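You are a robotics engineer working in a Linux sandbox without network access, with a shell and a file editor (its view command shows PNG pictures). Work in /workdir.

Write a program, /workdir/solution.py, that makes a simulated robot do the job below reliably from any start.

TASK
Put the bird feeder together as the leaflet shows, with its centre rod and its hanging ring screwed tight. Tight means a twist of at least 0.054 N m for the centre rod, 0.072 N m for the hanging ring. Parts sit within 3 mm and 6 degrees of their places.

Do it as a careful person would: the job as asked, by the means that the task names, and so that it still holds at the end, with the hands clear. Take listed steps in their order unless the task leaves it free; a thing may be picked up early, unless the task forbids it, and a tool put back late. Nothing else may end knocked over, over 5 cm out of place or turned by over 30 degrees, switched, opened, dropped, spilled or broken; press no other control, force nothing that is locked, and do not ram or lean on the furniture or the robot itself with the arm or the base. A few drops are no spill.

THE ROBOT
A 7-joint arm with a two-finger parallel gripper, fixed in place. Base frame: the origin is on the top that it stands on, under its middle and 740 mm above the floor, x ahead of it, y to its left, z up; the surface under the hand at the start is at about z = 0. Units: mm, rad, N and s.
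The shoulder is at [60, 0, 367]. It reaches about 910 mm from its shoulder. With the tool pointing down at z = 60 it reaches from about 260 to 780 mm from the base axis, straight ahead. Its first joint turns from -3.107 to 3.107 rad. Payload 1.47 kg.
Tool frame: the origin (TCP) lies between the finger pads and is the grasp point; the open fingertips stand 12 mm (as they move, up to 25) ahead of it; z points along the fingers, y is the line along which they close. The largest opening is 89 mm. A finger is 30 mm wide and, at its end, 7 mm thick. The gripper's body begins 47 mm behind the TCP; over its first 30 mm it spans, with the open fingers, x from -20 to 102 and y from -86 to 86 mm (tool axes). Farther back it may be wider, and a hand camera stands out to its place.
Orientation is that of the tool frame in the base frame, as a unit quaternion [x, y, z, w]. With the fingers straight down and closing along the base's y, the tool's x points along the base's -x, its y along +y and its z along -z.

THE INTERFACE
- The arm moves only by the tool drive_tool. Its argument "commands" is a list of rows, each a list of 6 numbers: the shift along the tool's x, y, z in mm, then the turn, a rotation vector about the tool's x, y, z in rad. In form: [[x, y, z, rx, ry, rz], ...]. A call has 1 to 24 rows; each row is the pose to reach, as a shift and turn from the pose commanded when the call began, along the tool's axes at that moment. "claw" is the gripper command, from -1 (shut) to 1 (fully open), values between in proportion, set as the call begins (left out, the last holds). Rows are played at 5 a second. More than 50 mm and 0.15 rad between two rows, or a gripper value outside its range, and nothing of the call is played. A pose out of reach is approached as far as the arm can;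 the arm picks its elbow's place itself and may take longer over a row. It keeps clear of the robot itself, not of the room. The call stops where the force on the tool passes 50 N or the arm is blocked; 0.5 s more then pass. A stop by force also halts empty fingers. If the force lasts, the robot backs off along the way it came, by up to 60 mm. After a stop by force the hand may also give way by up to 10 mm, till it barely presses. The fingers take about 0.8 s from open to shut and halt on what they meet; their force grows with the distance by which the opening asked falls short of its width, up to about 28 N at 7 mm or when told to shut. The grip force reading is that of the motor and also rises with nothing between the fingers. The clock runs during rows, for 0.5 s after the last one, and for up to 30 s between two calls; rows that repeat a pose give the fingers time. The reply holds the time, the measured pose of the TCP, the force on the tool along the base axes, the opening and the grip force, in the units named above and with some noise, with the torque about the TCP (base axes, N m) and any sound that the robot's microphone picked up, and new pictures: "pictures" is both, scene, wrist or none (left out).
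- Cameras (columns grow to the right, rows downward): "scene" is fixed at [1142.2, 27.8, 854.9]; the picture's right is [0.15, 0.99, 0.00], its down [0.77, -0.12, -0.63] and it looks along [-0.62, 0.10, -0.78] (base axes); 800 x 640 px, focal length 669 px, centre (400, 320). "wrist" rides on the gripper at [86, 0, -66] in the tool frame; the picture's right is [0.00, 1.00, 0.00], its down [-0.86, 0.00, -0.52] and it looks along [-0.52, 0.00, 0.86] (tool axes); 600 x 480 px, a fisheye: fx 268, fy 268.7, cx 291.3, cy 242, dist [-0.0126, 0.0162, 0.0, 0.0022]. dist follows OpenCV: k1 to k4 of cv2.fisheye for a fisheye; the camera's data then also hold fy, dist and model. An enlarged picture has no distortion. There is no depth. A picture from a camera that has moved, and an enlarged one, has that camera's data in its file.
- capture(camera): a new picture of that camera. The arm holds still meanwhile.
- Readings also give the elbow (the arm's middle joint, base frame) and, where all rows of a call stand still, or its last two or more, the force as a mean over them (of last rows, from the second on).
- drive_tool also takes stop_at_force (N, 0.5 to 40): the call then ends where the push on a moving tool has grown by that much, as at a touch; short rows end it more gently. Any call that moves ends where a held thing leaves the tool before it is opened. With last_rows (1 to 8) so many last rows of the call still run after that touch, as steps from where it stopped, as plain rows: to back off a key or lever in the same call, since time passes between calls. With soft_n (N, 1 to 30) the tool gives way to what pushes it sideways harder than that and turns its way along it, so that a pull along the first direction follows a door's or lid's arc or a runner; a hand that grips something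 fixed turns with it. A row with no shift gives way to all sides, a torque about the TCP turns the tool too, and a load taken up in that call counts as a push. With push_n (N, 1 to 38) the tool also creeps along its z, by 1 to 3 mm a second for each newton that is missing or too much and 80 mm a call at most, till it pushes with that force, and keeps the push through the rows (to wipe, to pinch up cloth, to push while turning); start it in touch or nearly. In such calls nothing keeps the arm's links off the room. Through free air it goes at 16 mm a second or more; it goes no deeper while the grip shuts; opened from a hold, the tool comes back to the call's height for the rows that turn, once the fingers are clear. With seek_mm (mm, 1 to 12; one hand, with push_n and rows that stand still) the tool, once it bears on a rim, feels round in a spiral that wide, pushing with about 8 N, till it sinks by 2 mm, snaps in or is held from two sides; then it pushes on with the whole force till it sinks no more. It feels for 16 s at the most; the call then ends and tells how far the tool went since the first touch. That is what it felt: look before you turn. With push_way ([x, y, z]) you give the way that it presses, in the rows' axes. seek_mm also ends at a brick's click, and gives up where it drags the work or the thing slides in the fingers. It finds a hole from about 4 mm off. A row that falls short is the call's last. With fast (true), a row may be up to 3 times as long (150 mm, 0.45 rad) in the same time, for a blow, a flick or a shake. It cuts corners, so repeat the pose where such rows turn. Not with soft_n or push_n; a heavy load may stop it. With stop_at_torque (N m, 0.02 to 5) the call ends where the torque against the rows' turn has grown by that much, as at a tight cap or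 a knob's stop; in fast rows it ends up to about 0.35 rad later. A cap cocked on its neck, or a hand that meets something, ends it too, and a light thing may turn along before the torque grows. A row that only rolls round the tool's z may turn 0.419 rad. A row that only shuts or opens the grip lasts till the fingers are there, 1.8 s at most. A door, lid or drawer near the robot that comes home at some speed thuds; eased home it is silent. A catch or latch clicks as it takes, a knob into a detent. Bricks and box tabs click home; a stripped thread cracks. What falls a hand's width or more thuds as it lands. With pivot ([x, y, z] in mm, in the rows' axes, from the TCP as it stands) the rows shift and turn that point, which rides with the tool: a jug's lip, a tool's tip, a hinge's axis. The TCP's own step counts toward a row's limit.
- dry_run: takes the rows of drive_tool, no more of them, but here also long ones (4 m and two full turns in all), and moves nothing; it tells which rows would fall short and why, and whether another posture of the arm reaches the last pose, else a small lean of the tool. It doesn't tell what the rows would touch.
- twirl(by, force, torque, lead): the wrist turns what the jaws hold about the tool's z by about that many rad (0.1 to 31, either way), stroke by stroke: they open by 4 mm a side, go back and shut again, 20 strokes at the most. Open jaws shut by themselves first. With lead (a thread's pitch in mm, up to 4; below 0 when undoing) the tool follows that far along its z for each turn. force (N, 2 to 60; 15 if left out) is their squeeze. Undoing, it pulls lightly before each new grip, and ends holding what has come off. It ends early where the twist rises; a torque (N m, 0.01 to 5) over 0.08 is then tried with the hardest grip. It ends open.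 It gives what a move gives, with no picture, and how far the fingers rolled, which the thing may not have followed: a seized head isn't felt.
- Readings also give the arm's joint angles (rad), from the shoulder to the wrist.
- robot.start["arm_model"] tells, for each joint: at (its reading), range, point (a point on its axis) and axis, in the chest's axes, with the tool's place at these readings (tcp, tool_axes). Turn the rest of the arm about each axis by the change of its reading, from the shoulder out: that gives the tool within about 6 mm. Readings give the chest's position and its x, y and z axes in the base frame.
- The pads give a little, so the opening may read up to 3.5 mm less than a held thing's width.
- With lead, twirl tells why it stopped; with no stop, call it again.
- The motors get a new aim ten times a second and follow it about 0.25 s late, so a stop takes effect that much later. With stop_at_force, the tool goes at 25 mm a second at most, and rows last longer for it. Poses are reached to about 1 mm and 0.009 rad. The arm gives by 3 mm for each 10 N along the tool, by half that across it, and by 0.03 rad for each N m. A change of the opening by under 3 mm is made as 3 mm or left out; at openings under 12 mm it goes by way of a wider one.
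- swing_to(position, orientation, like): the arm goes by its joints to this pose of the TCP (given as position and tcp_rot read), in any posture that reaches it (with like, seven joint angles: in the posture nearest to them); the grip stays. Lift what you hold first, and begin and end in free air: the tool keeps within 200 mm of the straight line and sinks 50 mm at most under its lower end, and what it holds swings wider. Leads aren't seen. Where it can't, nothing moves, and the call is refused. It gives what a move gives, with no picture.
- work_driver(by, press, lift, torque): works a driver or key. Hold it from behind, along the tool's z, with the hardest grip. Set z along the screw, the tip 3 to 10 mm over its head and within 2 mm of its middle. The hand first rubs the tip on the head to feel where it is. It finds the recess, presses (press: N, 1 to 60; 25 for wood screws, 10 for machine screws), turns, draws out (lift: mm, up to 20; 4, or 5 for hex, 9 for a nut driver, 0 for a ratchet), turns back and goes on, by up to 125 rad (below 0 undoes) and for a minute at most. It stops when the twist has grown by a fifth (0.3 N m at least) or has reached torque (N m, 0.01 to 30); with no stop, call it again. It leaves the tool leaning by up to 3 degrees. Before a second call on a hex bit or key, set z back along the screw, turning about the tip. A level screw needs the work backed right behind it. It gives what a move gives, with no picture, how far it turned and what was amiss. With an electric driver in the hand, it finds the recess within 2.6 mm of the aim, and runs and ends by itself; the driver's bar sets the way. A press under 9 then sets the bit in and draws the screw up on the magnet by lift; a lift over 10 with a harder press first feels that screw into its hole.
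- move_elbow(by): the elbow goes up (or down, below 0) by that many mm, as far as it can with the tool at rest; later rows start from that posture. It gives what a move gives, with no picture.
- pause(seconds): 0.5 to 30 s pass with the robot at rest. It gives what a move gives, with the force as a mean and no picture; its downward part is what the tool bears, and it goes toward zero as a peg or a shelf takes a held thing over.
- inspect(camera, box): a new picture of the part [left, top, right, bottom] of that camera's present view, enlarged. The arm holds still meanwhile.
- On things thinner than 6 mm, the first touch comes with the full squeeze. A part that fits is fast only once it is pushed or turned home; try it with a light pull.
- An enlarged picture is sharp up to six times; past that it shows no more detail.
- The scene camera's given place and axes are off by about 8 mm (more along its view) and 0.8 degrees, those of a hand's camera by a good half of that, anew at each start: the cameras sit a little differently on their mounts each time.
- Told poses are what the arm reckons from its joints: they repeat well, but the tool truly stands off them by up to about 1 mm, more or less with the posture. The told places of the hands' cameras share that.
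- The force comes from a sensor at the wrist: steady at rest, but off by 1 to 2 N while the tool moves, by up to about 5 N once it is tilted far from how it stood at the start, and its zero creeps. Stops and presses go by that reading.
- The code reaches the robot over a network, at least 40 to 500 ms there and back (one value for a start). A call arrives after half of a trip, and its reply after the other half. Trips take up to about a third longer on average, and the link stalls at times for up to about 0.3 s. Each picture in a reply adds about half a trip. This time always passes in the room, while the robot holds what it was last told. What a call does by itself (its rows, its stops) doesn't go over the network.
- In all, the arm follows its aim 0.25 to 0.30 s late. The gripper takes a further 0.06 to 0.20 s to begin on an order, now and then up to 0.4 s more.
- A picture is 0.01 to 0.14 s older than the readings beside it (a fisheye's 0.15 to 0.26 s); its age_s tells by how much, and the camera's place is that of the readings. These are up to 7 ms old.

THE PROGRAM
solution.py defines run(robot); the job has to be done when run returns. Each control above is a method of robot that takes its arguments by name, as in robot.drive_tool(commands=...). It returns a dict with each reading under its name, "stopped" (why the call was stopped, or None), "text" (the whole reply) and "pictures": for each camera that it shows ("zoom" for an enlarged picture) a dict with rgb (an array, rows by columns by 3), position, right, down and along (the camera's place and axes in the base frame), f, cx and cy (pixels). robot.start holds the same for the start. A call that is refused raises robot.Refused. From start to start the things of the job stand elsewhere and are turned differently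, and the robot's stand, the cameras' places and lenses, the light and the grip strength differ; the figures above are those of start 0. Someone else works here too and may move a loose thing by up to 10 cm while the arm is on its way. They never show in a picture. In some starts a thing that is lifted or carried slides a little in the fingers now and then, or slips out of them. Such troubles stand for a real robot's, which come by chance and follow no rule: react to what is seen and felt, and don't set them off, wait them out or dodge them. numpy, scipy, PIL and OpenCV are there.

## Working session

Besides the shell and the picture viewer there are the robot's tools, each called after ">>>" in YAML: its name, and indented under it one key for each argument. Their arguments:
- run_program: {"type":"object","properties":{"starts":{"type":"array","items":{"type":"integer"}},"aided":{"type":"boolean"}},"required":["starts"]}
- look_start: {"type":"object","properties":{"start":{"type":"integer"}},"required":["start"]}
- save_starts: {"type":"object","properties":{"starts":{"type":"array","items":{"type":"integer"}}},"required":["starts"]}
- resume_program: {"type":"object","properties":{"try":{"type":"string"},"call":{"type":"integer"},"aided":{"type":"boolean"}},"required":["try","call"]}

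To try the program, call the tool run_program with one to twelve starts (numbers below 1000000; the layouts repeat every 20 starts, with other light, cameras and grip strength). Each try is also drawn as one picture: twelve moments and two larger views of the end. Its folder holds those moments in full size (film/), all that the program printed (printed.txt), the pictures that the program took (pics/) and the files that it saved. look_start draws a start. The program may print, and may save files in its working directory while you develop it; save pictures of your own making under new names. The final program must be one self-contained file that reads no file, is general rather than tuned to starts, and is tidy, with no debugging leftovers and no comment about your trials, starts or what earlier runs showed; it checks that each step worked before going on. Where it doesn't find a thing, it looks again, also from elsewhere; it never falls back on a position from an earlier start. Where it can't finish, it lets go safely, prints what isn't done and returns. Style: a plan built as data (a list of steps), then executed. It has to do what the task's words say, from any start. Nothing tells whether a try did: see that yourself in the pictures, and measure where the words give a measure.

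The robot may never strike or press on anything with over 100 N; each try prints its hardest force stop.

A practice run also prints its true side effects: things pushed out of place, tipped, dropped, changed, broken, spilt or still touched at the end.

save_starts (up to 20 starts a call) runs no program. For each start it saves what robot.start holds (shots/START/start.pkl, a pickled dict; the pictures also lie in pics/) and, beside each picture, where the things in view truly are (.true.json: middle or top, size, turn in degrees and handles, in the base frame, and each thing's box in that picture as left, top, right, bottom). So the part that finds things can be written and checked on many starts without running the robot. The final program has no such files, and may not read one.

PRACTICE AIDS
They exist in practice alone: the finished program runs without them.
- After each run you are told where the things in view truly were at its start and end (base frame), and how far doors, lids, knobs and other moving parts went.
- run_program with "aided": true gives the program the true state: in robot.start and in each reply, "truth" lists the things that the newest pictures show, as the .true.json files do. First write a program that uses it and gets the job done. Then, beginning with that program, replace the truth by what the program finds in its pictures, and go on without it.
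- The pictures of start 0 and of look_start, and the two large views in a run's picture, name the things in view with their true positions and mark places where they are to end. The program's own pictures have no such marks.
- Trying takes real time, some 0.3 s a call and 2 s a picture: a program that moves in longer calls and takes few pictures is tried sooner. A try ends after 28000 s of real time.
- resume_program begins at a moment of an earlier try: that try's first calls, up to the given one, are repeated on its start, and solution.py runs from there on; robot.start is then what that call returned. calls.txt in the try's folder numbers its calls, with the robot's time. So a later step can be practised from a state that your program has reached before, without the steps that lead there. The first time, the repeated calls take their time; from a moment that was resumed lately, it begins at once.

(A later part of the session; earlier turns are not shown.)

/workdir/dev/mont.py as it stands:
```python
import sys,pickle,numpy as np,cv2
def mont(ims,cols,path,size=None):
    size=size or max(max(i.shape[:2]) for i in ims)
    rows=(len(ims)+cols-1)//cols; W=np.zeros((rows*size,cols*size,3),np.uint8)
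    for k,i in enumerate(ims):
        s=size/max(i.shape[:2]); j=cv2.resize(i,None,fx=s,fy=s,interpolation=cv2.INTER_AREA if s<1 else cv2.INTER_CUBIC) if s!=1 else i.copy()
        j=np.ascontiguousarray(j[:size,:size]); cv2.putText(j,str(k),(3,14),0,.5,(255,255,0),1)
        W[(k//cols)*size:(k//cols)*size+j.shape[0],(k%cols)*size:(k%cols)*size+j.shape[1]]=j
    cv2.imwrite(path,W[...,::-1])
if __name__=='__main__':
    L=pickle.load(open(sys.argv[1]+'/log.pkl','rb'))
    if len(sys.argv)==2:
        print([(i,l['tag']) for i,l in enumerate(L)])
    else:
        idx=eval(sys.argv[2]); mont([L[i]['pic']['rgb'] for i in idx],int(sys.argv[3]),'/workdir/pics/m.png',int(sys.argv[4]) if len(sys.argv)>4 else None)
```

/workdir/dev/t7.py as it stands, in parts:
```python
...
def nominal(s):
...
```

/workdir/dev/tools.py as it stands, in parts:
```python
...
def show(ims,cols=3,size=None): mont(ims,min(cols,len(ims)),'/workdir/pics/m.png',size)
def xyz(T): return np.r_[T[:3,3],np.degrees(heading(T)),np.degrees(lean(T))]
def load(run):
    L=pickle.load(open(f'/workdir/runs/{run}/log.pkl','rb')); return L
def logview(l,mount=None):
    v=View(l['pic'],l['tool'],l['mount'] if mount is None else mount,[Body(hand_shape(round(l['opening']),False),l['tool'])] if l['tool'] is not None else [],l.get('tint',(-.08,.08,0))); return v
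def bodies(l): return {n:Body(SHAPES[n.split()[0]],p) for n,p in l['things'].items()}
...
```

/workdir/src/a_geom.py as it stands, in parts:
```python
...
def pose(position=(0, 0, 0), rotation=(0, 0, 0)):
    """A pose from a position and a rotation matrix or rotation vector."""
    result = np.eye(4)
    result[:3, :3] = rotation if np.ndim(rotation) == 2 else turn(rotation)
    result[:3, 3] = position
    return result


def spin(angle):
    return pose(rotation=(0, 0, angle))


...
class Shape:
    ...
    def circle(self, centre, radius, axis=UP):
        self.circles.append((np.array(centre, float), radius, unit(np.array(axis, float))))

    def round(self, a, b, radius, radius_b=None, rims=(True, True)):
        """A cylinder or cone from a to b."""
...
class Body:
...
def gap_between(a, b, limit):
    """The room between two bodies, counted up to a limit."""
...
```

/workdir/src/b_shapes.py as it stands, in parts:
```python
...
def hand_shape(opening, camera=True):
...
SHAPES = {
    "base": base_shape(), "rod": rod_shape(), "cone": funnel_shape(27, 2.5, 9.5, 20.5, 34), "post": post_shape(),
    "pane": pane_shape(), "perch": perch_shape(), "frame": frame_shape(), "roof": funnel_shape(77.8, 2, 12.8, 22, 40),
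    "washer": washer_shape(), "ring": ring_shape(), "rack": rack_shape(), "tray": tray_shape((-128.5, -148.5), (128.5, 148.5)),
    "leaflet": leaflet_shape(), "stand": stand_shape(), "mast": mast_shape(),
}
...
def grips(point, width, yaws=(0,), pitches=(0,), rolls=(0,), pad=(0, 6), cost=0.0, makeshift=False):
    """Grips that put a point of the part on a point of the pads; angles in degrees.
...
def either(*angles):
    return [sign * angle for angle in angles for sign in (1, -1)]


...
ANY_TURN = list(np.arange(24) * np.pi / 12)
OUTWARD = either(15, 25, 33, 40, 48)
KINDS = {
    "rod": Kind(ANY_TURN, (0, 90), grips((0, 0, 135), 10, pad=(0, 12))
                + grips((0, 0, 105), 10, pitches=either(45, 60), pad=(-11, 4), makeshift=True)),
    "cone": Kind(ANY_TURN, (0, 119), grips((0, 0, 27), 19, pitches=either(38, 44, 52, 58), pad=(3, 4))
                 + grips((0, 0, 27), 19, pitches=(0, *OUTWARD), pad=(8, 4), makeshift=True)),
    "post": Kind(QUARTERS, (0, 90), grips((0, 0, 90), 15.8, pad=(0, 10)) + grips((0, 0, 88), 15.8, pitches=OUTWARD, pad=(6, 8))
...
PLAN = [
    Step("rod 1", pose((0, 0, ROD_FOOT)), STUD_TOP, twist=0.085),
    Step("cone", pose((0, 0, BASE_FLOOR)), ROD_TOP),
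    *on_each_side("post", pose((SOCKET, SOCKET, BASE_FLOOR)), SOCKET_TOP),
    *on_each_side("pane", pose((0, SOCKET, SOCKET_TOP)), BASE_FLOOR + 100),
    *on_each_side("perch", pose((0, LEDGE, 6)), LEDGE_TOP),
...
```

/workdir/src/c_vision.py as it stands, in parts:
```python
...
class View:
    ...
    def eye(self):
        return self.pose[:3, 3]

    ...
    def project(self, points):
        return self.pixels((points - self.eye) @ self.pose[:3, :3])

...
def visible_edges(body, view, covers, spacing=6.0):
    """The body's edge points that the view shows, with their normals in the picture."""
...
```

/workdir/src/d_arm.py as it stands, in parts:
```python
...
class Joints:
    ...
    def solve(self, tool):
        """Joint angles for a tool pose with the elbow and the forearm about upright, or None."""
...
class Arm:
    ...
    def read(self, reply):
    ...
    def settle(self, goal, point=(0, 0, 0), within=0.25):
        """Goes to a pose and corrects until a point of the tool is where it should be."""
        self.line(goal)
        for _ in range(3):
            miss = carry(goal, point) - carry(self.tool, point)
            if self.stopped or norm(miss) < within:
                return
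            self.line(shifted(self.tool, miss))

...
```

```bash
cd /workdir; cat b build.sh dev/hook.py dev/x1.py dev/tools.py dev/t7.py; ls runs shots; ps aux | head -20
```

```text
#!/bin/bash
# ./b LAST [resume state]
cd /workdir; printf 'LAST = "%s"\nRESUME = "%s"\n' "$1" "${2:+/workdir/runs/$2}" > /tmp/cfg.py; ./build.sh dev "dev/x1.py /tmp/cfg.py"
#!/bin/bash
# build.sh            -> final program;  build.sh dev [extra.py] -> with development hooks
cd /workdir
if [ "$1" = dev ]; then cat src/*.py dev/hook.py $2 > solution.py; else cat src/*.py | grep -v '^\s*dbg(' > solution.py; fi
python3 -m py_compile solution.py && wc -l solution.py; rm -rf __pycache__


# ======== development hooks (not part of the final program)
import pickle as _pk, time as _time, traceback as _tb, sys as _sys
np.set_printoptions(precision=2, suppress=True, linewidth=220)
_LOG = []; _CALLS = [0]; _STATE = {}
def xyz(T): return np.r_[T[:3, 3], np.degrees(heading(T)), np.degrees(lean(T))].round(2)
class _Robot:
    def __init__(s, r): s.r = r; s.start = r.start; s.Refused = r.Refused; s.f = open('calls.log', 'w')
    def __getattr__(s, name):
        def call(**k):
            t = _time.time(); a = getattr(s.r, name)(**k); _CALLS[0] += 1
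            if a.get('truth'): _STATE['truth'] = a['truth']
            kk = {x: y for x, y in k.items() if x not in ('commands', 'like', 'orientation')}
            extra = [l for l in a['text'].split('\n') if l.split(':')[0] not in ('time', 'position', 'tcp_rot', 'ft_force', 'moment', 'finger_gap', 'grasp_force', 'joint angles', 'elbow', 'chest position', 'chest axes', "joints allow a turn about the tool's z of")] if name not in ('inspect', 'capture') else ''
            if name in ('inspect', 'capture'): print(_CALLS[0], name, kk, 'pic', len(_LOG), file=s.f, flush=True)
            else: print(_CALLS[0], name, kk, len(k.get('commands', ())), np.array(k['commands'][-1]) if 'commands' in k else '', '->', a.get('time'), a.get('position'), 'f', a.get('ft_force'), 'm', a.get('moment'), 'gap', a.get('finger_gap'), 'q', np.array(a.get('joint angles', [])), extra, '%.1fs' % (_time.time() - t), file=s.f, flush=True)
            return a
        return call
_view_init = View.__init__
def _init(self, picture, tool=None, mount=None, *a, **k):
    _view_init(self, picture, tool, mount, *a, **k)
    arm = _STATE.get('arm'); space = _STATE.get('space')
    self.index = len(_LOG)
    _LOG.append(dict(pic=picture, tint=self.tint, tool=tool, mount=mount, call=_CALLS[0], opening=arm and arm.opening, truth=_STATE.get('truth'),
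                     held=arm and arm.held and (_kind(arm.held), arm.held.pose.copy()),
                     things=space and {n: b.pose.copy() for n, b in space.things.items()}))
View.__init__ = _init
def _kind(body): return [k for k, v in SHAPES.items() if v is body.shape][0]
_space_init = Space.__init__
def _sinit(self, arm): _space_init(self, arm); _STATE.update(arm=arm, space=self)
Space.__init__ = _sinit
def dbg(*a): print('#%d' % _CALLS[0], *a)
_run = run
def run(robot):
    t = _time.time()
    try:
        (dev_main if 'dev_main' in globals() else _run)(_Robot(robot))
    except Exception:
        _tb.print_exc(file=_sys.stdout)
    finally:
        sp = _STATE.get('space')
        _pk.dump(dict(views=_LOG, things=sp and {n: b.pose for n, b in sp.things.items()}, mount=sp and sp.arm.mount), open('log.pkl', 'wb'))
        print('calls', _CALLS[0], 'pictures', len(_LOG), 'real %.0f s' % (_time.time() - t), 'cpu %.0f s' % _time.process_time())

def _save(job, tag):
    _pk.dump(dict(things={n: b.pose for n, b in job.things.items()}, mount=job.arm.mount, tint=job.arm.tint, feeder=job.sight.feeder, call=_CALLS[0] + _STATE.get('call0', 0),
                  wrist={k: v for k, v in _LOG[0]['pic'].items()}), open('state_%s.pkl' % tag.replace(' ', ''), 'wb'))
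    dbg('== state', tag, 'call', _CALLS[0] + _STATE.get('call0', 0))
def dev_main(robot):
    if RESUME:
        st = _pk.load(open(RESUME, 'rb')); robot.start.setdefault('pictures', {})['wrist'] = st['wrist']; _STATE['call0'] = st['call']
    job = Job(robot)
    if RESUME:
        job.things.update({n: Body(SHAPES[kind_of(n)], p) for n, p in st['things'].items()}); job.arm.mount = st['mount']; job.arm.tint = st['tint']; job.sight.feeder[:] = st['feeder']
    else:
        job.sight.survey(); _save(job, 'survey')
    for step in PLAN:
        if step.name not in job.sight.feeder:
            job.fit(step); _save(job, step.name)
            if step.name == LAST: break
import sys,pickle,glob,json; sys.path.insert(0,'/workdir/dev')
import numpy as np
np.set_printoptions(precision=2,suppress=True,linewidth=200)
for f in sorted(glob.glob('/workdir/src/*.py')): exec(compile(open(f).read(),f,'exec'),globals())
from mont import mont
M0=np.array([[0,1,0],[-.8557,0,-.5175],[-.5175,0,.8557]]).T; m0=np.array([86,0,-66.])
def overlay(view,bodies,covers=(),crop=True,size=600,pad=15,gamma=1):
    U=[view.project(visible_edges(b,view,covers,3)[0]) for b in bodies]; A=np.vstack(U)
    lo,hi=np.zeros(2,int),view.size
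    if crop and len(A): lo=np.maximum(A.min(0)-pad,0).astype(int); hi=np.minimum(A.max(0)+pad,view.size).astype(int)
    im=view.rgb[lo[1]:hi[1],lo[0]:hi[0]]; k=size/max(im.shape[:2]); im=cv2.resize(im,None,fx=k,fy=k,interpolation=cv2.INTER_CUBIC)
    if gamma!=1: im=(255*(im/255.)**gamma).astype(np.uint8)
    for j,V in enumerate(U):
        for u in (V-lo+.5)*k-.5: cv2.circle(im,tuple((u*16).astype(int).tolist()),11,[(255,0,255),(0,255,255),(255,255,0)][j%3],-1,16,4)
    return im
def oldview(l,cal=pickle.load(open('/workdir/dev/cal0.pkl','rb'))):
    if l['camera']=='scene': return View(l['pic'])
    T=told_pose(l['pic'])[:3,:3]@M0.T
    return View(l['pic'],pose(l['pic']['position']-T@m0-[1.2,-1.2,0],T),pose(m0+cal[3:],turn(cal[:3])@M0))
def start(s): return pickle.load(open(f'/workdir/shots/{s}/start.pkl','rb'))
def truth(s): return json.load(open(f'/workdir/shots/{s}/pics/000_scene.true.json'))['things']
def show(ims,cols=3,size=None): mont(ims,min(cols,len(ims)),'/workdir/pics/m.png',size)
def xyz(T): return np.r_[T[:3,3],np.degrees(heading(T)),np.degrees(lean(T))]
def load(run):
    L=pickle.load(open(f'/workdir/runs/{run}/log.pkl','rb')); return L
def logview(l,mount=None):
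    v=View(l['pic'],l['tool'],l['mount'] if mount is None else mount,[Body(hand_shape(round(l['opening']),False),l['tool'])] if l['tool'] is not None else [],l.get('tint',(-.08,.08,0))); return v
def bodies(l): return {n:Body(SHAPES[n.split()[0]],p) for n,p in l['things'].items()}
class FakeRobot:
    def __init__(s,n): s.start=start(n)
def fake(n,things=None,mount=None,tool=None):
    arm=Arm(FakeRobot(n)); sp=Space(arm)
    if things: sp.things.update({k:Body(SHAPES[k.split()[0]],p.copy()) for k,p in things.items()})
    if mount is not None: arm.mount=mount
    if tool is not None: arm.tool=tool; arm.angles=arm.joints.solve(tool)
    return arm,sp
def dbg(*a): print(*a)
from tools import *
import time
# offline planning of a whole job on nominal places
def nominal(s):
    T=truth(s); arm,sp=fake(s); job=Job(FakeRobot(s)); th=job.things
    g=lambda n:[t for t in T if t['name']==n]
    P=lambda t,z:pose((*t['centre'][:2],z),(0,0,rad(t['yaw'])))
    th['base']=Body(SHAPES['base'],P(g('feeder base')[0],0)); th['rack']=Body(SHAPES['rack'],P(g('grooved post')[0],0)); job.sight.fill_holders()
    tr=P(g('copper roof')[0],0)@pose((-41,-61,0)); th['tray']=Body(SHAPES['tray'],tr)
    for kind,p in dict(frame=(-61,-83),roof=(41,61),cone=(71,-88),washer=(-84,19),ring=(-84,101.5)).items(): th[kind]=Body(SHAPES[kind],tr@pose((*p,4)))
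    v=View(start(s)['pictures']['scene']); a=heading(th['rack'].pose); b=th['base'].pose; b=b@spin(np.round(wrap(a-heading(b))/(np.pi/2))*np.pi/2)
    th['leaflet']=search(Body(SHAPES['leaflet'],b@pose((0,200,0))),[v],130,.25,finest=3)
    return job
if __name__=='__main__':
  for s in eval(sys.argv[1]):
    job=nominal(s); print('start',s)
    for step in PLAN:
      while True:
        t=time.time()
        try: m=job.planner.choose(step.name,job.places(step))
        except Trouble as e: print(e); break
        job.things[step.name].pose=job.things[m.place.guides[0]].pose@m.seat
        if time.time()-t>3: print('   %.1f s'%(time.time()-t))
        if m.place.final: break
runs:
002_start0
004_start0
005_start0
006_start0
007_start0
008_start0
009_start0
010_start0
010_start1
010_start4
010_start5

shots:
0
1
2
20
21
22
23
24
25
26
28
29
3
4
41
44
45
48
5
6
8
9
USER       PID %CPU %MEM    VSZ   RSS TTY      STAT START   TIME COMMAND
root         1  0.2  0.3  65196 13384 ?        S<Ll 17:51   0:31 /process_api --firecracker-init --addr 0.0.0.0:2024 --max-ws-buffer-size 32768 --block-local-connections --log-vsock-port 5002 --control-vsock-port 5001 --listen-vsock-port 2024 --tcp-readiness-only --auth-required
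root         2  0.0  0.0      0     0 ?        S    17:51   0:00 [kthreadd]
root         3  0.0  0.0      0     0 ?        S    17:51   0:00 [pool_workqueue_release]
root         4  0.0  0.0      0     0 ?        I<   17:51   0:00 [kworker/R-rcu_gp]
root         5  0.0  0.0      0     0 ?        I<   17:51   0:00 [kworker/R-sync_wq]
root         6  0.0  0.0      0     0 ?        I<   17:51   0:00 [kworker/R-kvfree_rcu_reclaim]
root         7  0.0  0.0      0     0 ?        I<   17:51   0:00 [kworker/R-slub_flushwq]
root         8  0.0  0.0      0     0 ?        I<   17:51   0:00 [kworker/R-netns]
root        10  0.0  0.0      0     0 ?        I<   17:51   0:00 [kworker/0:0H-kblockd]
root        13  0.0  0.0      0     0 ?        I<   17:51   0:00 [kworker/R-mm_percpu_wq]
root        14  0.0  0.0      0     0 ?        S    17:51   0:00 [ksoftirqd/0]
root        15  0.0  0.0      0     0 ?        I    17:51   0:01 [rcu_preempt]
root        16  0.0  0.0      0     0 ?        S    17:51   0:00 [rcu_exp_par_gp_kthread_worker/0]
root        17  0.0  0.0      0     0 ?        S    17:51   0:00 [rcu_exp_gp_kthread_worker]
root        18  0.0  0.0      0     0 ?        S    17:51   0:00 [migration/0]
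root        19  0.0  0.0      0     0 ?        I<   17:51   0:00 [kworker/R-vmap_drain]
root        20  0.0  0.0      0     0 ?        I<   17:51   0:00 [kworker/R-vmap_drain_helpers]
root        21  0.0  0.0      0     0 ?        S    17:51   0:00 [cpuhp/0]
root        22  0.0  0.0      0     0 ?        S    17:51   0:00 [cpuhp/1]
```

View /workdir/start0/pics/000_scene.png

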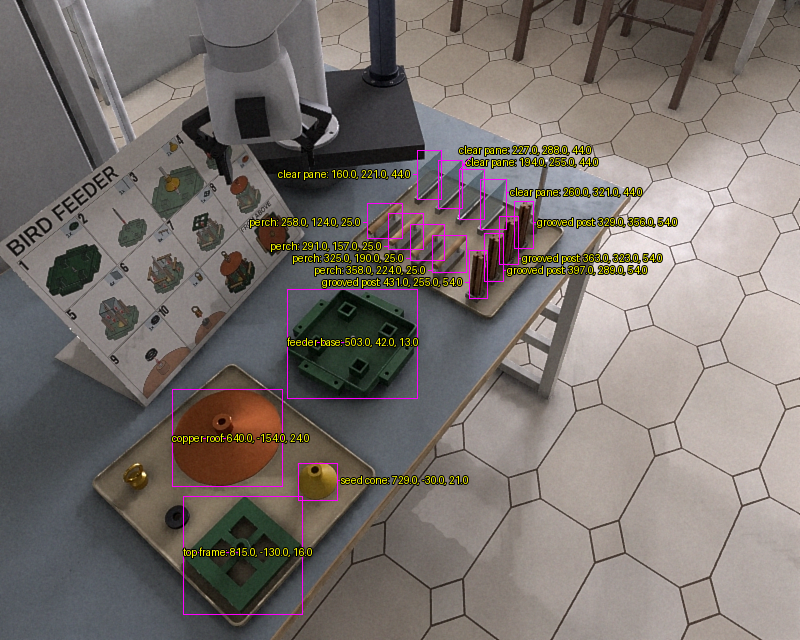

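```bash
cd /workdir; cat > dev/t8.py <<'E'
from t7 import *
job=nominal(0); pl=job.planner; sp=job.space
job.things['rod 1'].pose=job.things['base'].pose@PLAN[0].seat
name='cone'
for g in KINDS['cone'].grips[:8]:
    body=Body(SHAPES['cone'],np.eye(4))
    self_gap=gap_between(Body(hand_shape(round(g.width+2)),g.tool),body,5)
    out=[]
    for part,lift in ((job.things['cone'].pose,25),(job.things['base'].pose@PLAN[1].seat,178)):
        best=(-9,None)
        for a in ANY_TURN:
            tool=part@spin(a)@g.tool
            gaps={n:gap_between(Body(hand_shape(29),tool),b,9) for n,b in job.things.items() if n!='cone'}
            n=min(gaps,key=gaps.get)
            if sp.joints.solve(tool) is not None and gaps[n]>best[0]: best=(round(gaps[n],1),n,round(np.degrees(a)))
        out.append(best)
    print(xyz(g.tool),'self %.1f'%self_gap,out)
E
cd dev; timeout 200 python3 t8.py
```

```text
[-10.56   0.    45.39   0.   142.  ] self -0.1 [(9, 'stand', 135), (np.float64(-4.7), 'rod 1', 345)]
[ 10.56   0.    45.39   0.   142.  ] self -0.1 [(9, 'stand', 0), (np.float64(6.3), 'rod 1', 345)]
[-12.43   0.    44.19   0.   136.  ] self -0.8 [(9, 'stand', 135), (-9, None)]
[ 12.43   0.    44.19   0.   136.  ] self -0.8 [(9, 'stand', 0), (9, 'stand', 0)]
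[-14.7    0.    42.29   0.   128.  ] self -1.3 [(9, 'stand', 135), (np.float64(3.3), 'rod 1', 345)]
[ 14.7    0.    42.29   0.   128.  ] self -1.3 [(9, 'stand', 0), (np.float64(9.0), 'base', 0)]
[-16.22   0.    40.67   0.   122.  ] self -1.6 [(9, 'stand', 150), (9, 'stand', 15)]
[ 16.22   0.    40.67   0.   122.  ] self -1.6 [(9, 'stand', 0), (9, 'stand', 15)]
```

```bash
cd /workdir; python3 - <<'E'
p='src/b_shapes.py'; s=open(p).read()
s=s.replace('grips((0, 0, 27), 19, pitches=either(38, 44, 52, 58), pad=(3, 4))','grips((0, 0, 28), 19, pitches=either(38, 44, 52, 58), pad=(7.5, 4))')
s=s.replace('grips((0, 0, 27), 19, pitches=(0, *OUTWARD), pad=(8, 4), makeshift=True)','grips((0, 0, 28), 19, pitches=(0, *OUTWARD), pad=(8, 4), makeshift=True)')
open(p,'w').write(s)
p='dev/t7.py'; s=open(p).read()
s=s.replace("      while True:\n","      for _ in range(3):\n")
open(p,'w').write(s)
E
cd dev; timeout 400 python3 t7.py "[0]" | cut -c1-170 | head -50
```

```text
start 0
choose rod 1 cost 0.00 final True pick [294.17 391.83 151.85  60.   180.  ] put [503.    42.   161.85   4.   180.  ]
choose cone cost 1.87 final True pick [728.83 -21.26  52.31  88.   136.  ] put [512.17  42.64  56.31   4.   136.  ]
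choose post 1 cost 0.06 final True pick [431.   255.   108.99  45.   180.  ] put [446.57  38.05 112.99  49.   180.  ]
choose post 2 cost 0.05 final True pick [397.06 288.94 108.99  45.   180.  ] put [506.95 -14.43 112.99 -41.   180.  ]
choose post 3 cost 0.06 final True pick [363.12 322.88 108.99  45.   180.  ] put [559.43  45.95 112.99  49.   180.  ]
choose post 4 cost 0.04 final True pick [329.18 356.82 108.99  45.   180.  ] put [499.05  98.43 112.99  49.   180.  ]
choose pane 1 cost 1.81 final True pick [254.66 327.25  91.97 135.   140.  ] put [482.93   6.45 113.97 -41.   140.  ]
choose pane 2 cost 1.81 final True pick [221.43 294.02  91.97 135.   140.  ] put [538.55  21.93 113.97  49.   140.  ]
choose pane 3 cost 1.80 final True pick [188.2  260.78  91.97 135.   140.  ] put [535.41  66.82 113.97 -41.   140.  ]
choose pane 4 cost 1.62 final False pick [175.99 237.01  63.76  45.   135.  ] put [275.69 336.72  63.76  45.   135.  ]
choose pane 4 cost 1.80 final True pick [254.66 327.25  91.97 135.   140.  ] put [478.18  74.41 113.97  49.   140.  ]
choose perch 1 cost 1.70 final True pick [361.91 228.19  55.9  135.   160.  ] put [444.75 -25.01  57.9  -41.   160.  ]
choose perch 2 cost 1.20 final True pick [328.67 194.96  55.9  135.   160.  ] put [570.01 -16.25  57.9   49.   160.  ]
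choose perch 3 cost 1.12 final True pick [295.44 161.72  55.9  -45.   160.  ] put [561.25 109.01  57.9  -41.   160.  ]
choose perch 4 cost 1.86 final True pick [263.36 129.64  55.21 -45.   154.  ] put [434.76 101.32  57.21  49.   154.  ]
choose frame cost 0.69 final True pick [ 819.64 -130.56   44.78   -2.    165.  ] put [507.75  42.33 142.78   4.   165.  ]
choose roof cost 0.00 final True pick [ 640.   -154.     54.87  -17.    180.  ] put [503.    42.   164.87   4.   180.  ]
choose washer cost 0.50 final True pick [ 762.05 -218.64   33.05  -17.    165.  ] put [509.35  42.44 183.05   4.   165.  ]
choose ring cost 0.08 final True pick [ 695.63 -273.04   49.61  -47.    180.  ] put [503.    42.   206.61 -41.   180.  ]
```

```bash
cd /workdir; ./b "post 2"
```

```text
1611 solution.py
```

>>> run_program:
  starts: [0]
  aided: true

```text
start 0: the program ran to its end; ended at 327 s after 131 calls; force stops 0; side effects: none; picture: runs/011_start0/film.png
truly, at the start (base frame, mm): feeder base middle [503.0, 42.0, 13.0], turned 139.0 degrees; seed cone middle [729.0, -30.0, 21.0], turned 133.0 degrees; grooved post middle [431.0, 255.0, 54.0], turned 135.0 degrees; clear pane middle [160.0, 221.0, 44.0], turned 135.0 degrees; perch middle [258.0, 124.0, 25.0], turned 135.0 degrees; grooved post middle [397.0, 289.0, 54.0], turned 135.0 degrees; clear pane middle [194.0, 255.0, 44.0], turned 135.0 degrees; perch middle [291.0, 157.0, 25.0], turned 135.0 degrees; grooved post middle [363.0, 323.0, 54.0], turned 135.0 degrees; clear pane middle [227.0, 288.0, 44.0], turned 135.0 degrees; perch middle [325.0, 190.0, 25.0], turned 135.0 degrees; grooved post middle [329.0, 356.0, 54.0], turned 135.0 degrees; clear pane middle [260.0, 321.0, 44.0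], turned 135.0 degrees; perch middle [358.0, 224.0, 25.0], turned 135.0 degrees; top frame middle [815.0, -130.0, 16.0], turned 133.0 degrees; copper roof middle [640.0, -154.0, 24.0], turned 133.0 degrees
truly, at the end (base frame, mm): feeder base middle [503.0, 45.0, 13.0], turned 137.0 degrees; seed cone middle [503.0, 45.0, 25.0], turned -119.0 degrees; grooved post middle [559.0, 47.0, 58.0], turned 138.0 degrees; clear pane middle [160.0, 221.0, 44.0], turned 135.0 degrees; perch middle [258.0, 124.0, 25.0], turned 135.0 degrees; grooved post middle [501.0, 101.0, 58.0], turned 137.0 degrees; clear pane middle [194.0, 255.0, 44.0], turned 135.0 degrees; perch middle [291.0, 157.0, 25.0], turned 135.0 degrees; grooved post middle [363.0, 323.0, 54.0], turned 135.0 degrees; clear pane middle [227.0, 288.0, 44.0], turned 135.0 degrees; perch middle [325.0, 190.0, 25.0], turned 135.0 degrees; grooved post middle [329.0, 356.0, 54.0], turned 135.0 degrees; clear pane middle [260.0, 321.0, 44.0], turned 135.0 degrees; perch middle [358.0, 224.0, 25.0], turned 135.0 degrees; top frame middle [815.0, -130.0, 16.0], turned 133.0 degrees; copper roof middle [640.0, -154.0, 24.0], turned 133.0 degrees
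  0.22   0.22 150.85] [-0.8  1.2  0.1] [-0.07 -0.03  0.02] stopped in row 9: the force on the tool changed by as much as was asked; the commanded pose now lies on the row's line, as far along as the tool got
#78 put cone felt [  0.03   0.34 158.85  45.05   0.02] seen [ -0.34   0.19 157.86  45.05   0.93] 0.16
#78 == state cone call 78
#78 choose post 1 cost 1.00 final True pick [432.18 256.09 110.2   44.97 154.92] put [561.11  47.75 113.75  49.03 155.01]
#81 pick post 1 moved [ 0.66  0.89 -0.11] [431.53 255.64   4.16  43.61   0.25] shows 0.97
#88 gripped 16.4 [-0.2  0.5 -0.2]
#89 lifted [-0.3  0.3 -0.4]
#93 load [0.96 0.99] [array([-0.22,  0.01,  0.03,  0.94,  0.79, -0.02])]
#93 guides 0.55 [-0.73  1.17 -0.03 -0.96  0.05]
#97 sink 2.0 -> [0.41 0.42 2.19] [-0.4  1.6 -0.2] [ 0.05 -0.03 -0.01] None
#98 sink -8 -> [0.28 0.49 0.39] [-0.1  0.9  0. ] [-0.03  0.   -0.03] stopped in row 5: the force on the tool changed by as much as was asked; the commanded pose now lies on the row's line, as far along as the tool got
#99 sink -7.610618045114025 -> [0.38 0.59 0.39] [-0.2  0.5  0.1] [-0.05  0.03 -0.05] stopped in row 8: the force on the tool changed by as much as was asked; the commanded pose now lies on the row's line, as far along as the tool got
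#104 put post 1 felt [39.89 40.7   8.39 90.09  0.09] seen [39.94 41.32  8.58 90.03  0.22] 1.00
#104 == state post 1 call 104
#104 choose post 2 cost 0.98 final True pick [398.26 290.05 110.19  44.97 154.92] put [500.99 101.3  113.76  48.09 155.04]
#107 pick post 2 moved [ 0.97  0.65 -0.1 ] [397.91 289.35   4.17  43.59   0.18] shows 0.99
#114 gripped 16.4 [-0.6  0.3 -0.3]
#115 lifted [-0.5  0.3 -0.6]
#119 load [0.96 0.95] [array([-0.26,  0.17, -0.16,  0.88,  1.1 ,  0.27])]
#119 guides 0.89 [ 0.63  1.71  0.48 -1.38 -0.03]
#124 sink 2.0 -> [-0.19  0.26  2.2 ] [-0.5 -0.2 -0.6] [-0.05  0.03  0.  ] None
#125 sink -8 -> [ 0.    0.22 -0.09] [-1.3  0.   0.3] [ 0.01  0.05 -0.02] stopped in row 5: the force on the tool changed by as much as was asked; the commanded pose now lies on the row's line, as far along as the tool got
#126 sink -8.094854218902501 -> [-0.24 -0.34  0.03] [-0.5  0.1  0.3] [-0.05 -0.01  0.  ] stopped in row 7: the force on the tool changed by as much as was asked; the commanded pose now lies on the row's line, as far along as the tool got
#131 put post 2 felt [-39.94  39.59   8.03  90.35   0.54] seen [-40.01  40.43   8.31  89.77   0.41] 0.99
#131 == state post 2 call 131
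calls 131 pictures 22 real 457 s cpu 22 s
```

```bash
cd /workdir; head -42 runs/011_start0/printed.txt | cut -c1-200; sed -n 60,80p runs/011_start0/calls.log | cut -c1-330
```

```text
#27 spot ring [ 696.41 -272.63    2.8   131.72    0.26] 0.83
#27 spot washer [ 755.64 -217.1     4.09    4.03    1.02] 0.8
#27 spot roof [ 640.31 -154.05    4.32    9.01    0.2 ] 0.89
#27 spot frame [ 815.89 -130.07    4.35   42.83    0.44] 0.92
#27 spot cone [729.9  -30.1    4.23  -3.66   0.4 ] 0.91
#27 == state survey call 27
#27 choose rod 1 cost 0.00 final True pick [294.23 391.8  152.09  59.97 179.92] put [502.78  41.64 161.93   3.99 180.  ]
#31 pick rod 1 moved [-1.   -1.28 -0.12] [293.1  390.36   4.12  63.25   0.94] shows 0.96
#36 gripped 9.4 [-0.1  0.1 -0.1]
#37 lifted [ 0.   0.2 -0.7]
#42 load [0.9  0.89] [array([ 0.66, -0.21, -0.6 , -0.  , -0.03, -0.39])]
#42 guides 0.93 [ 0.27  0.14 -0.09  0.04  0.02]
#47 sink -6.0 -> [0.12 0.23 4.32] [-0.7  0.   0.5] [-0.07  0.03  0.  ] stopped in row 9: the force on the tool changed by as much as was asked; the commanded pose now lies on the row's line, as far al
#48 twirl None [-0.5   4.7   1.33] [-0.01  0.    0.  ]
#49 twirl the twist at the wrist rose to the torque asked for [-0.1   3.02  0.52] [-0.01 -0.02  0.  ]
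#54 put rod 1 felt [-2.05  2.22 14.52 42.53  0.16] seen [-2.31  2.22 14.03 42.53  0.3 ] 0.95
#54 == state rod 1 call 54
#54 choose cone cost 1.87 final True pick [729.32 -38.94  52.61 -93.64 136.4 ] put [512.2   42.42  56.3    4.04 136.01]
#58 pick cone moved [-0.84 -2.17  0.15] [729.06 -32.27   4.38 -97.04   0.38] shows 0.97
#62 gripped 18.9 [-0.9 -0.2  0.4]
#63 lifted [-0.8 -0.2  0.1]
#67 load [0.93 0.72] [array([-0.26,  1.11, -0.22,  0.05,  0.1 ,  0.28])]
#67 guides 0.25 [ 0.51  0.69 -0.18  0.   -0.01]
#72 sink 148.0 -> [  0.32   0.82 151.65] [-1.   1.3  0.2] [-0.09 -0.05  0.05] stopped in row 13: the force on the tool changed by as much as was asked; the commanded pose now lies on the row's line, a
#73 sink 143.64706125218189 -> [  0.22   0.22 150.85] [-0.8  1.2  0.1] [-0.07 -0.03  0.02] stopped in row 9: the force on the tool changed by as much as was asked; the commanded pose now lies on the r
#78 put cone felt [  0.03   0.34 158.85  45.05   0.02] seen [ -0.34   0.19 157.86  45.05   0.93] 0.16
#78 == state cone call 78
#78 choose post 1 cost 1.00 final True pick [432.18 256.09 110.2   44.97 154.92] put [561.11  47.75 113.75  49.03 155.01]
#81 pick post 1 moved [ 0.66  0.89 -0.11] [431.53 255.64   4.16  43.61   0.25] shows 0.97
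#88 gripped 16.4 [-0.2  0.5 -0.2]
#89 lifted [-0.3  0.3 -0.4]
#93 load [0.96 0.99] [array([-0.22,  0.01,  0.03,  0.94,  0.79, -0.02])]
#93 guides 0.55 [-0.73  1.17 -0.03 -0.96  0.05]
#97 sink 2.0 -> [0.41 0.42 2.19] [-0.4  1.6 -0.2] [ 0.05 -0.03 -0.01] None
#98 sink -8 -> [0.28 0.49 0.39] [-0.1  0.9  0. ] [-0.03  0.   -0.03] stopped in row 5: the force on the tool changed by as much as was asked; the commanded pose now lies on the row's line, as far alon
#99 sink -7.610618045114025 -> [0.38 0.59 0.39] [-0.2  0.5  0.1] [-0.05  0.03 -0.05] stopped in row 8: the force on the tool changed by as much as was asked; the commanded pose now lies on the row's l
#104 put post 1 felt [39.89 40.7   8.39 90.09  0.09] seen [39.94 41.32  8.58 90.03  0.22] 1.00
#104 == state post 1 call 104
#104 choose post 2 cost 0.98 final True pick [398.26 290.05 110.19  44.97 154.92] put [500.99 101.3  113.76  48.09 155.04]
#107 pick post 2 moved [ 0.97  0.65 -0.1 ] [397.91 289.35   4.17  43.59   0.18] shows 0.99
#114 gripped 16.4 [-0.6  0.3 -0.3]
#115 lifted [-0.5  0.3 -0.6]
60 drive_tool {'stop_at_force': 7} 6 [-0.42  0.16 29.92 -0.   -0.   -0.  ] -> 214.4 [728.1, -41.2, 53.0] f [-0.6, -0.1, 0.6] m [-0.07, -0.07, -0.06] gap 28.7 q [-0.39  1.25  0.2   1.    0.62  1.14  1.04] [] 1.9s
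61 drive_tool {} 2 [ 0.09  0.1   0.25 -0.    0.01 -0.  ] -> 215.7 [728.1, -41.3, 53.1] f [-0.7, -0.1, 0.3] m [-0.03, -0.08, -0.05] gap 28.7 q [-0.38  1.26  0.2   0.99  0.62  1.14  1.05] [] 1.1s
62 drive_tool {'claw': -1.0} 2 [0. 0. 0. 0. 0. 0.] -> 217.4 [728.1, -41.3, 53.1] f [-0.9, -0.2, 0.4] m [-0.02, -0.09, -0.07] gap 18.9 q [-0.38  1.26  0.2   0.99  0.62  1.14  1.05] ['mean force: [-0.7, -0.23, 0.36]'] 2.5s
63 drive_tool {} 3 [-10.31  -0.02 -10.9    0.     0.    -0.  ] -> 218.9 [728.3, -41.3, 67.6] f [-0.8, -0.2, 0.1] m [-0.02, -0.08, -0.06] gap 18.9 q [-0.39  1.22  0.2   1.02  0.62  1.15  1.06] [] 2.5s
64 swing_to {'position': [512.4152812739993, 42.37151515141808, 284.6352024567507]} 0  -> 221.4 [512.9, 42.9, 284.9] f [-0.7, 0.8, -0.4] m [-0.15, -0.02, 0.06] gap 18.9 q [0.08 0.67 0.01 1.26 0.01 1.98 0.01] [] 3.7s
65 drive_tool {} 3 [34.5   0.57 36.56  0.    0.    0.  ] -> 222.9 [512.3, 41.9, 234.1] f [-0.9, 0.6, -0.6] m [-0.12, -0.04, 0.05] gap 18.9 q [0.08 0.71 0.01 1.35 0.01 1.85 0.02] [] 2.4s
66 drive_tool {} 1 [0. 0. 0. 0. 0. 0.] -> 224.0 [512.2, 41.9, 234.3] f [-1.2, 0.6, -0.7] m [-0.13, -0.06, 0.05] gap 18.9 q [0.08 0.71 0.01 1.35 0.01 1.85 0.02] ['mean force: [-0.96, 0.64, -0.66]'] 1.5s
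67 inspect {'camera': 'wrist', 'box': [216, 157, 382, 323]} pic 14
68 drive_tool {} 2 [ 8.23 -1.31  6.18 -0.01  0.   -0.01] -> 226.4 [514.0, 43.8, 224.0] f [-0.8, 0.4, -0.7] m [-0.08, -0.03, 0.02] gap 18.9 q [0.08 0.72 0.01 1.35 0.01 1.83 0.02] [] 2.7s
69 drive_tool {} 2 [-0.28  0.39  0.06 -0.    0.    0.  ] -> 227.7 [513.7, 42.5, 224.2] f [-0.8, 0.3, -0.5] m [-0.08, -0.05, 0.02] gap 18.9 q [0.08 0.72 0.01 1.35 0.   1.83 0.02] [] 1.8s
70 drive_tool {} 2 [ 0.06 -0.89 -0.02 -0.    0.    0.  ] -> 228.9 [513.9, 43.7, 224.1] f [-0.8, 0.5, -0.5] m [-0.1, -0.03, 0.04] gap 18.9 q [0.08 0.72 0.01 1.35 0.01 1.83 0.02] [] 1.8s
71 drive_tool {} 2 [-0.22  0.29  0.11 -0.    0.    0.  ] -> 230.2 [513.9, 43.7, 224.1] f [-0.7, 0.5, -0.5] m [-0.11, -0.03, 0.04] gap 18.9 q [0.08 0.72 0.01 1.35 0.01 1.83 0.02] [] 1.7s
72 drive_tool {'stop_at_force': 6} 13 [12.92  0.36 13.86  0.   -0.   -0.  ] -> 233.9 [514.1, 44.2, 208.8] f [-1.0, 1.3, 0.2] m [-0.09, -0.05, 0.05] gap 18.9 q [0.08 0.74 0.01 1.36 0.01 1.8  0.02] ["stopped in row 13: the force on the tool changed by as much as was asked; the commanded pose now lies on the row's line, as far alon
73 drive_tool {'stop_at_force': 12} 9 [ 5.24  0.83  6.06  0.   -0.    0.  ] -> 236.6 [514.0, 43.6, 208.0] f [-0.8, 1.2, 0.1] m [-0.07, -0.03, 0.02] gap 18.9 q [0.08 0.74 0.01 1.36 0.01 1.79 0.02] ["stopped in row 9: the force on the tool changed by as much as was asked; the commanded pose now lies on the row's line, as far along
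74 drive_tool {'claw': -0.348314606741573} 2 [0. 0. 0. 0. 0. 0.] -> 238.3 [514.1, 43.6, 208.0] f [-0.7, 0.5, -0.3] m [-0.1, -0.03, 0.03] gap 28.7 q [0.08 0.74 0.01 1.36 0.01 1.79 0.02] ['mean force: [-0.79, 0.64, -0.22]', 'heard: thud'] 2.1s
75 drive_tool {} 5 [  0.  -0. -25.  -0.   0.   0.] -> 240.2 [530.7, 44.6, 226.4] f [-1.1, 0.4, -0.5] m [-0.09, -0.05, 0.02] gap 28.7 q [0.08 0.79 0.01 1.23 0.01 1.88 0.02] [] 1.4s
76 drive_tool {} 3 [  0.   0. -37.  -0.   0.   0.] -> 241.7 [556.8, 46.9, 252.6] f [-0.7, 0.6, -0.4] m [-0.11, -0.01, 0.05] gap 28.7 q [0.08 0.91 0.01 0.95 0.   2.04 0.02] [] 1.1s
77 drive_tool {} 1 [0. 0. 0. 0. 0. 0.] -> 242.8 [556.7, 46.8, 252.7] f [-0.7, 0.6, -0.4] m [-0.11, -0.01, 0.05] gap 28.7 q [0.08 0.91 0.01 0.95 0.   2.04 0.02] ['mean force: [-0.71, 0.62, -0.47]'] 0.8s
78 inspect {'camera': 'wrist', 'box': [229, 137, 363, 272]} pic 15
79 swing_to {'position': [450.76910343041635, 274.6733071336705, 166.3565842161724]} 0  -> 245.5 [450.5, 274.6, 166.2] f [-0.1, 0.6, -0.2] m [-0.09, 0.02, 0.0] gap 28.7 q [ 0.65  0.57 -0.01  1.71 -0.06  1.3  -0.12] [] 1.9s
80 drive_tool {} 1 [0. 0. 0. 0. 0. 0.] -> 246.6 [450.6, 274.5, 166.3] f [-0.2, 0.4, -0.4] m [-0.1, 0.0, 0.01] gap 28.7 q [ 0.65  0.57 -0.01  1.71 -0.06  1.3  -0.12] ['mean force: [-0.18, 0.42, -0.35]'] 0.8s
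```

View /workdir/runs/011_start0/film.png

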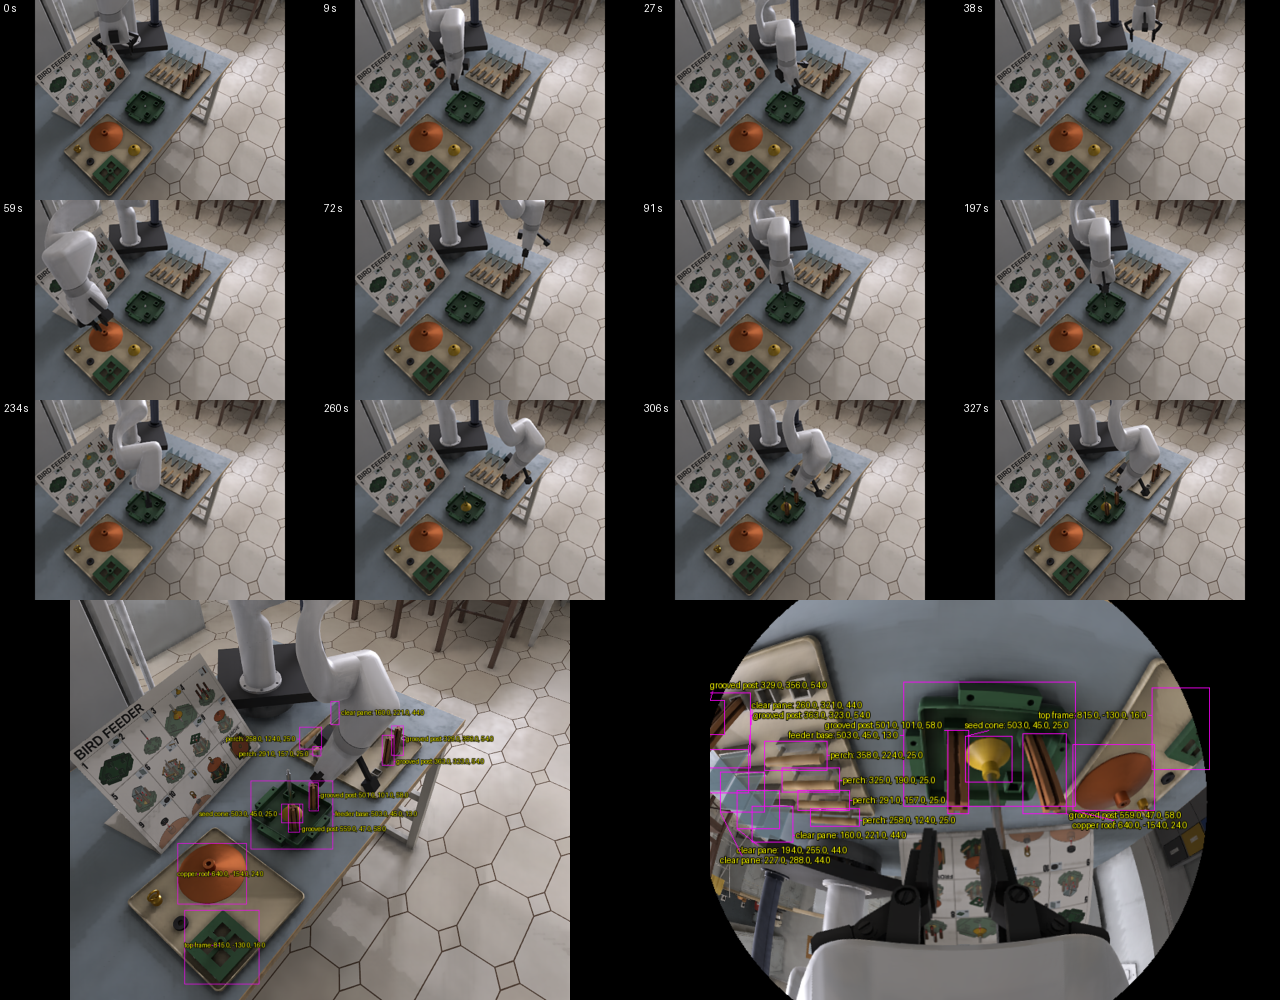

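```bash
cd /workdir/dev; cat > v.py <<'E'
from tools import *
# v.py run idx,idx,.. [raw]  : logged pictures with the model (as known when taken) drawn in
L=load(sys.argv[1]); ims=[]; raw=len(sys.argv)>3 and 'r' in sys.argv[3]; nxt=len(sys.argv)>3 and 'n' in sys.argv[3]
for i in eval('['+sys.argv[2]+']'):
    l=L['views'][i]; v=logview(l); src=L['views'][i+1] if nxt and i+1<len(L['views']) else (dict(things=L['things']) if nxt else l)
    B=[b for n,b in bodies(src).items() if n not in('stand','mast','leaflet')]
    if l['held']: B.append(Body(SHAPES[l['held'][0]],l['tool']@l['held'][1]))
    im=cv2.resize(v.rgb,(600,600*v.size[1]//v.size[0])); im=(255*(im/255.)**.75).astype(np.uint8); k=600/v.size[0]
    if not raw:
        for j,b in enumerate(B):
            P=visible_edges(b,v,[o for o in B if o is not b],5)[0]
            for u in (v.project(P)+.5)*k-.5: cv2.circle(im,tuple((u*16).astype(int).tolist()),12,(255,0,255) if not(l['held'] and b is B[-1]) else (0,255,255),-1,16,4)
    cv2.putText(im,'%d #%d'%(i,l['call']),(5,20),0,.6,(255,255,0),2); ims.append(im)
show(ims,int(sys.argv[4]) if len(sys.argv)>4 else 3)
E
timeout 100 python3 v.py 011_start0 11,12,14,15,17,18
```

```text
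(no output)
```

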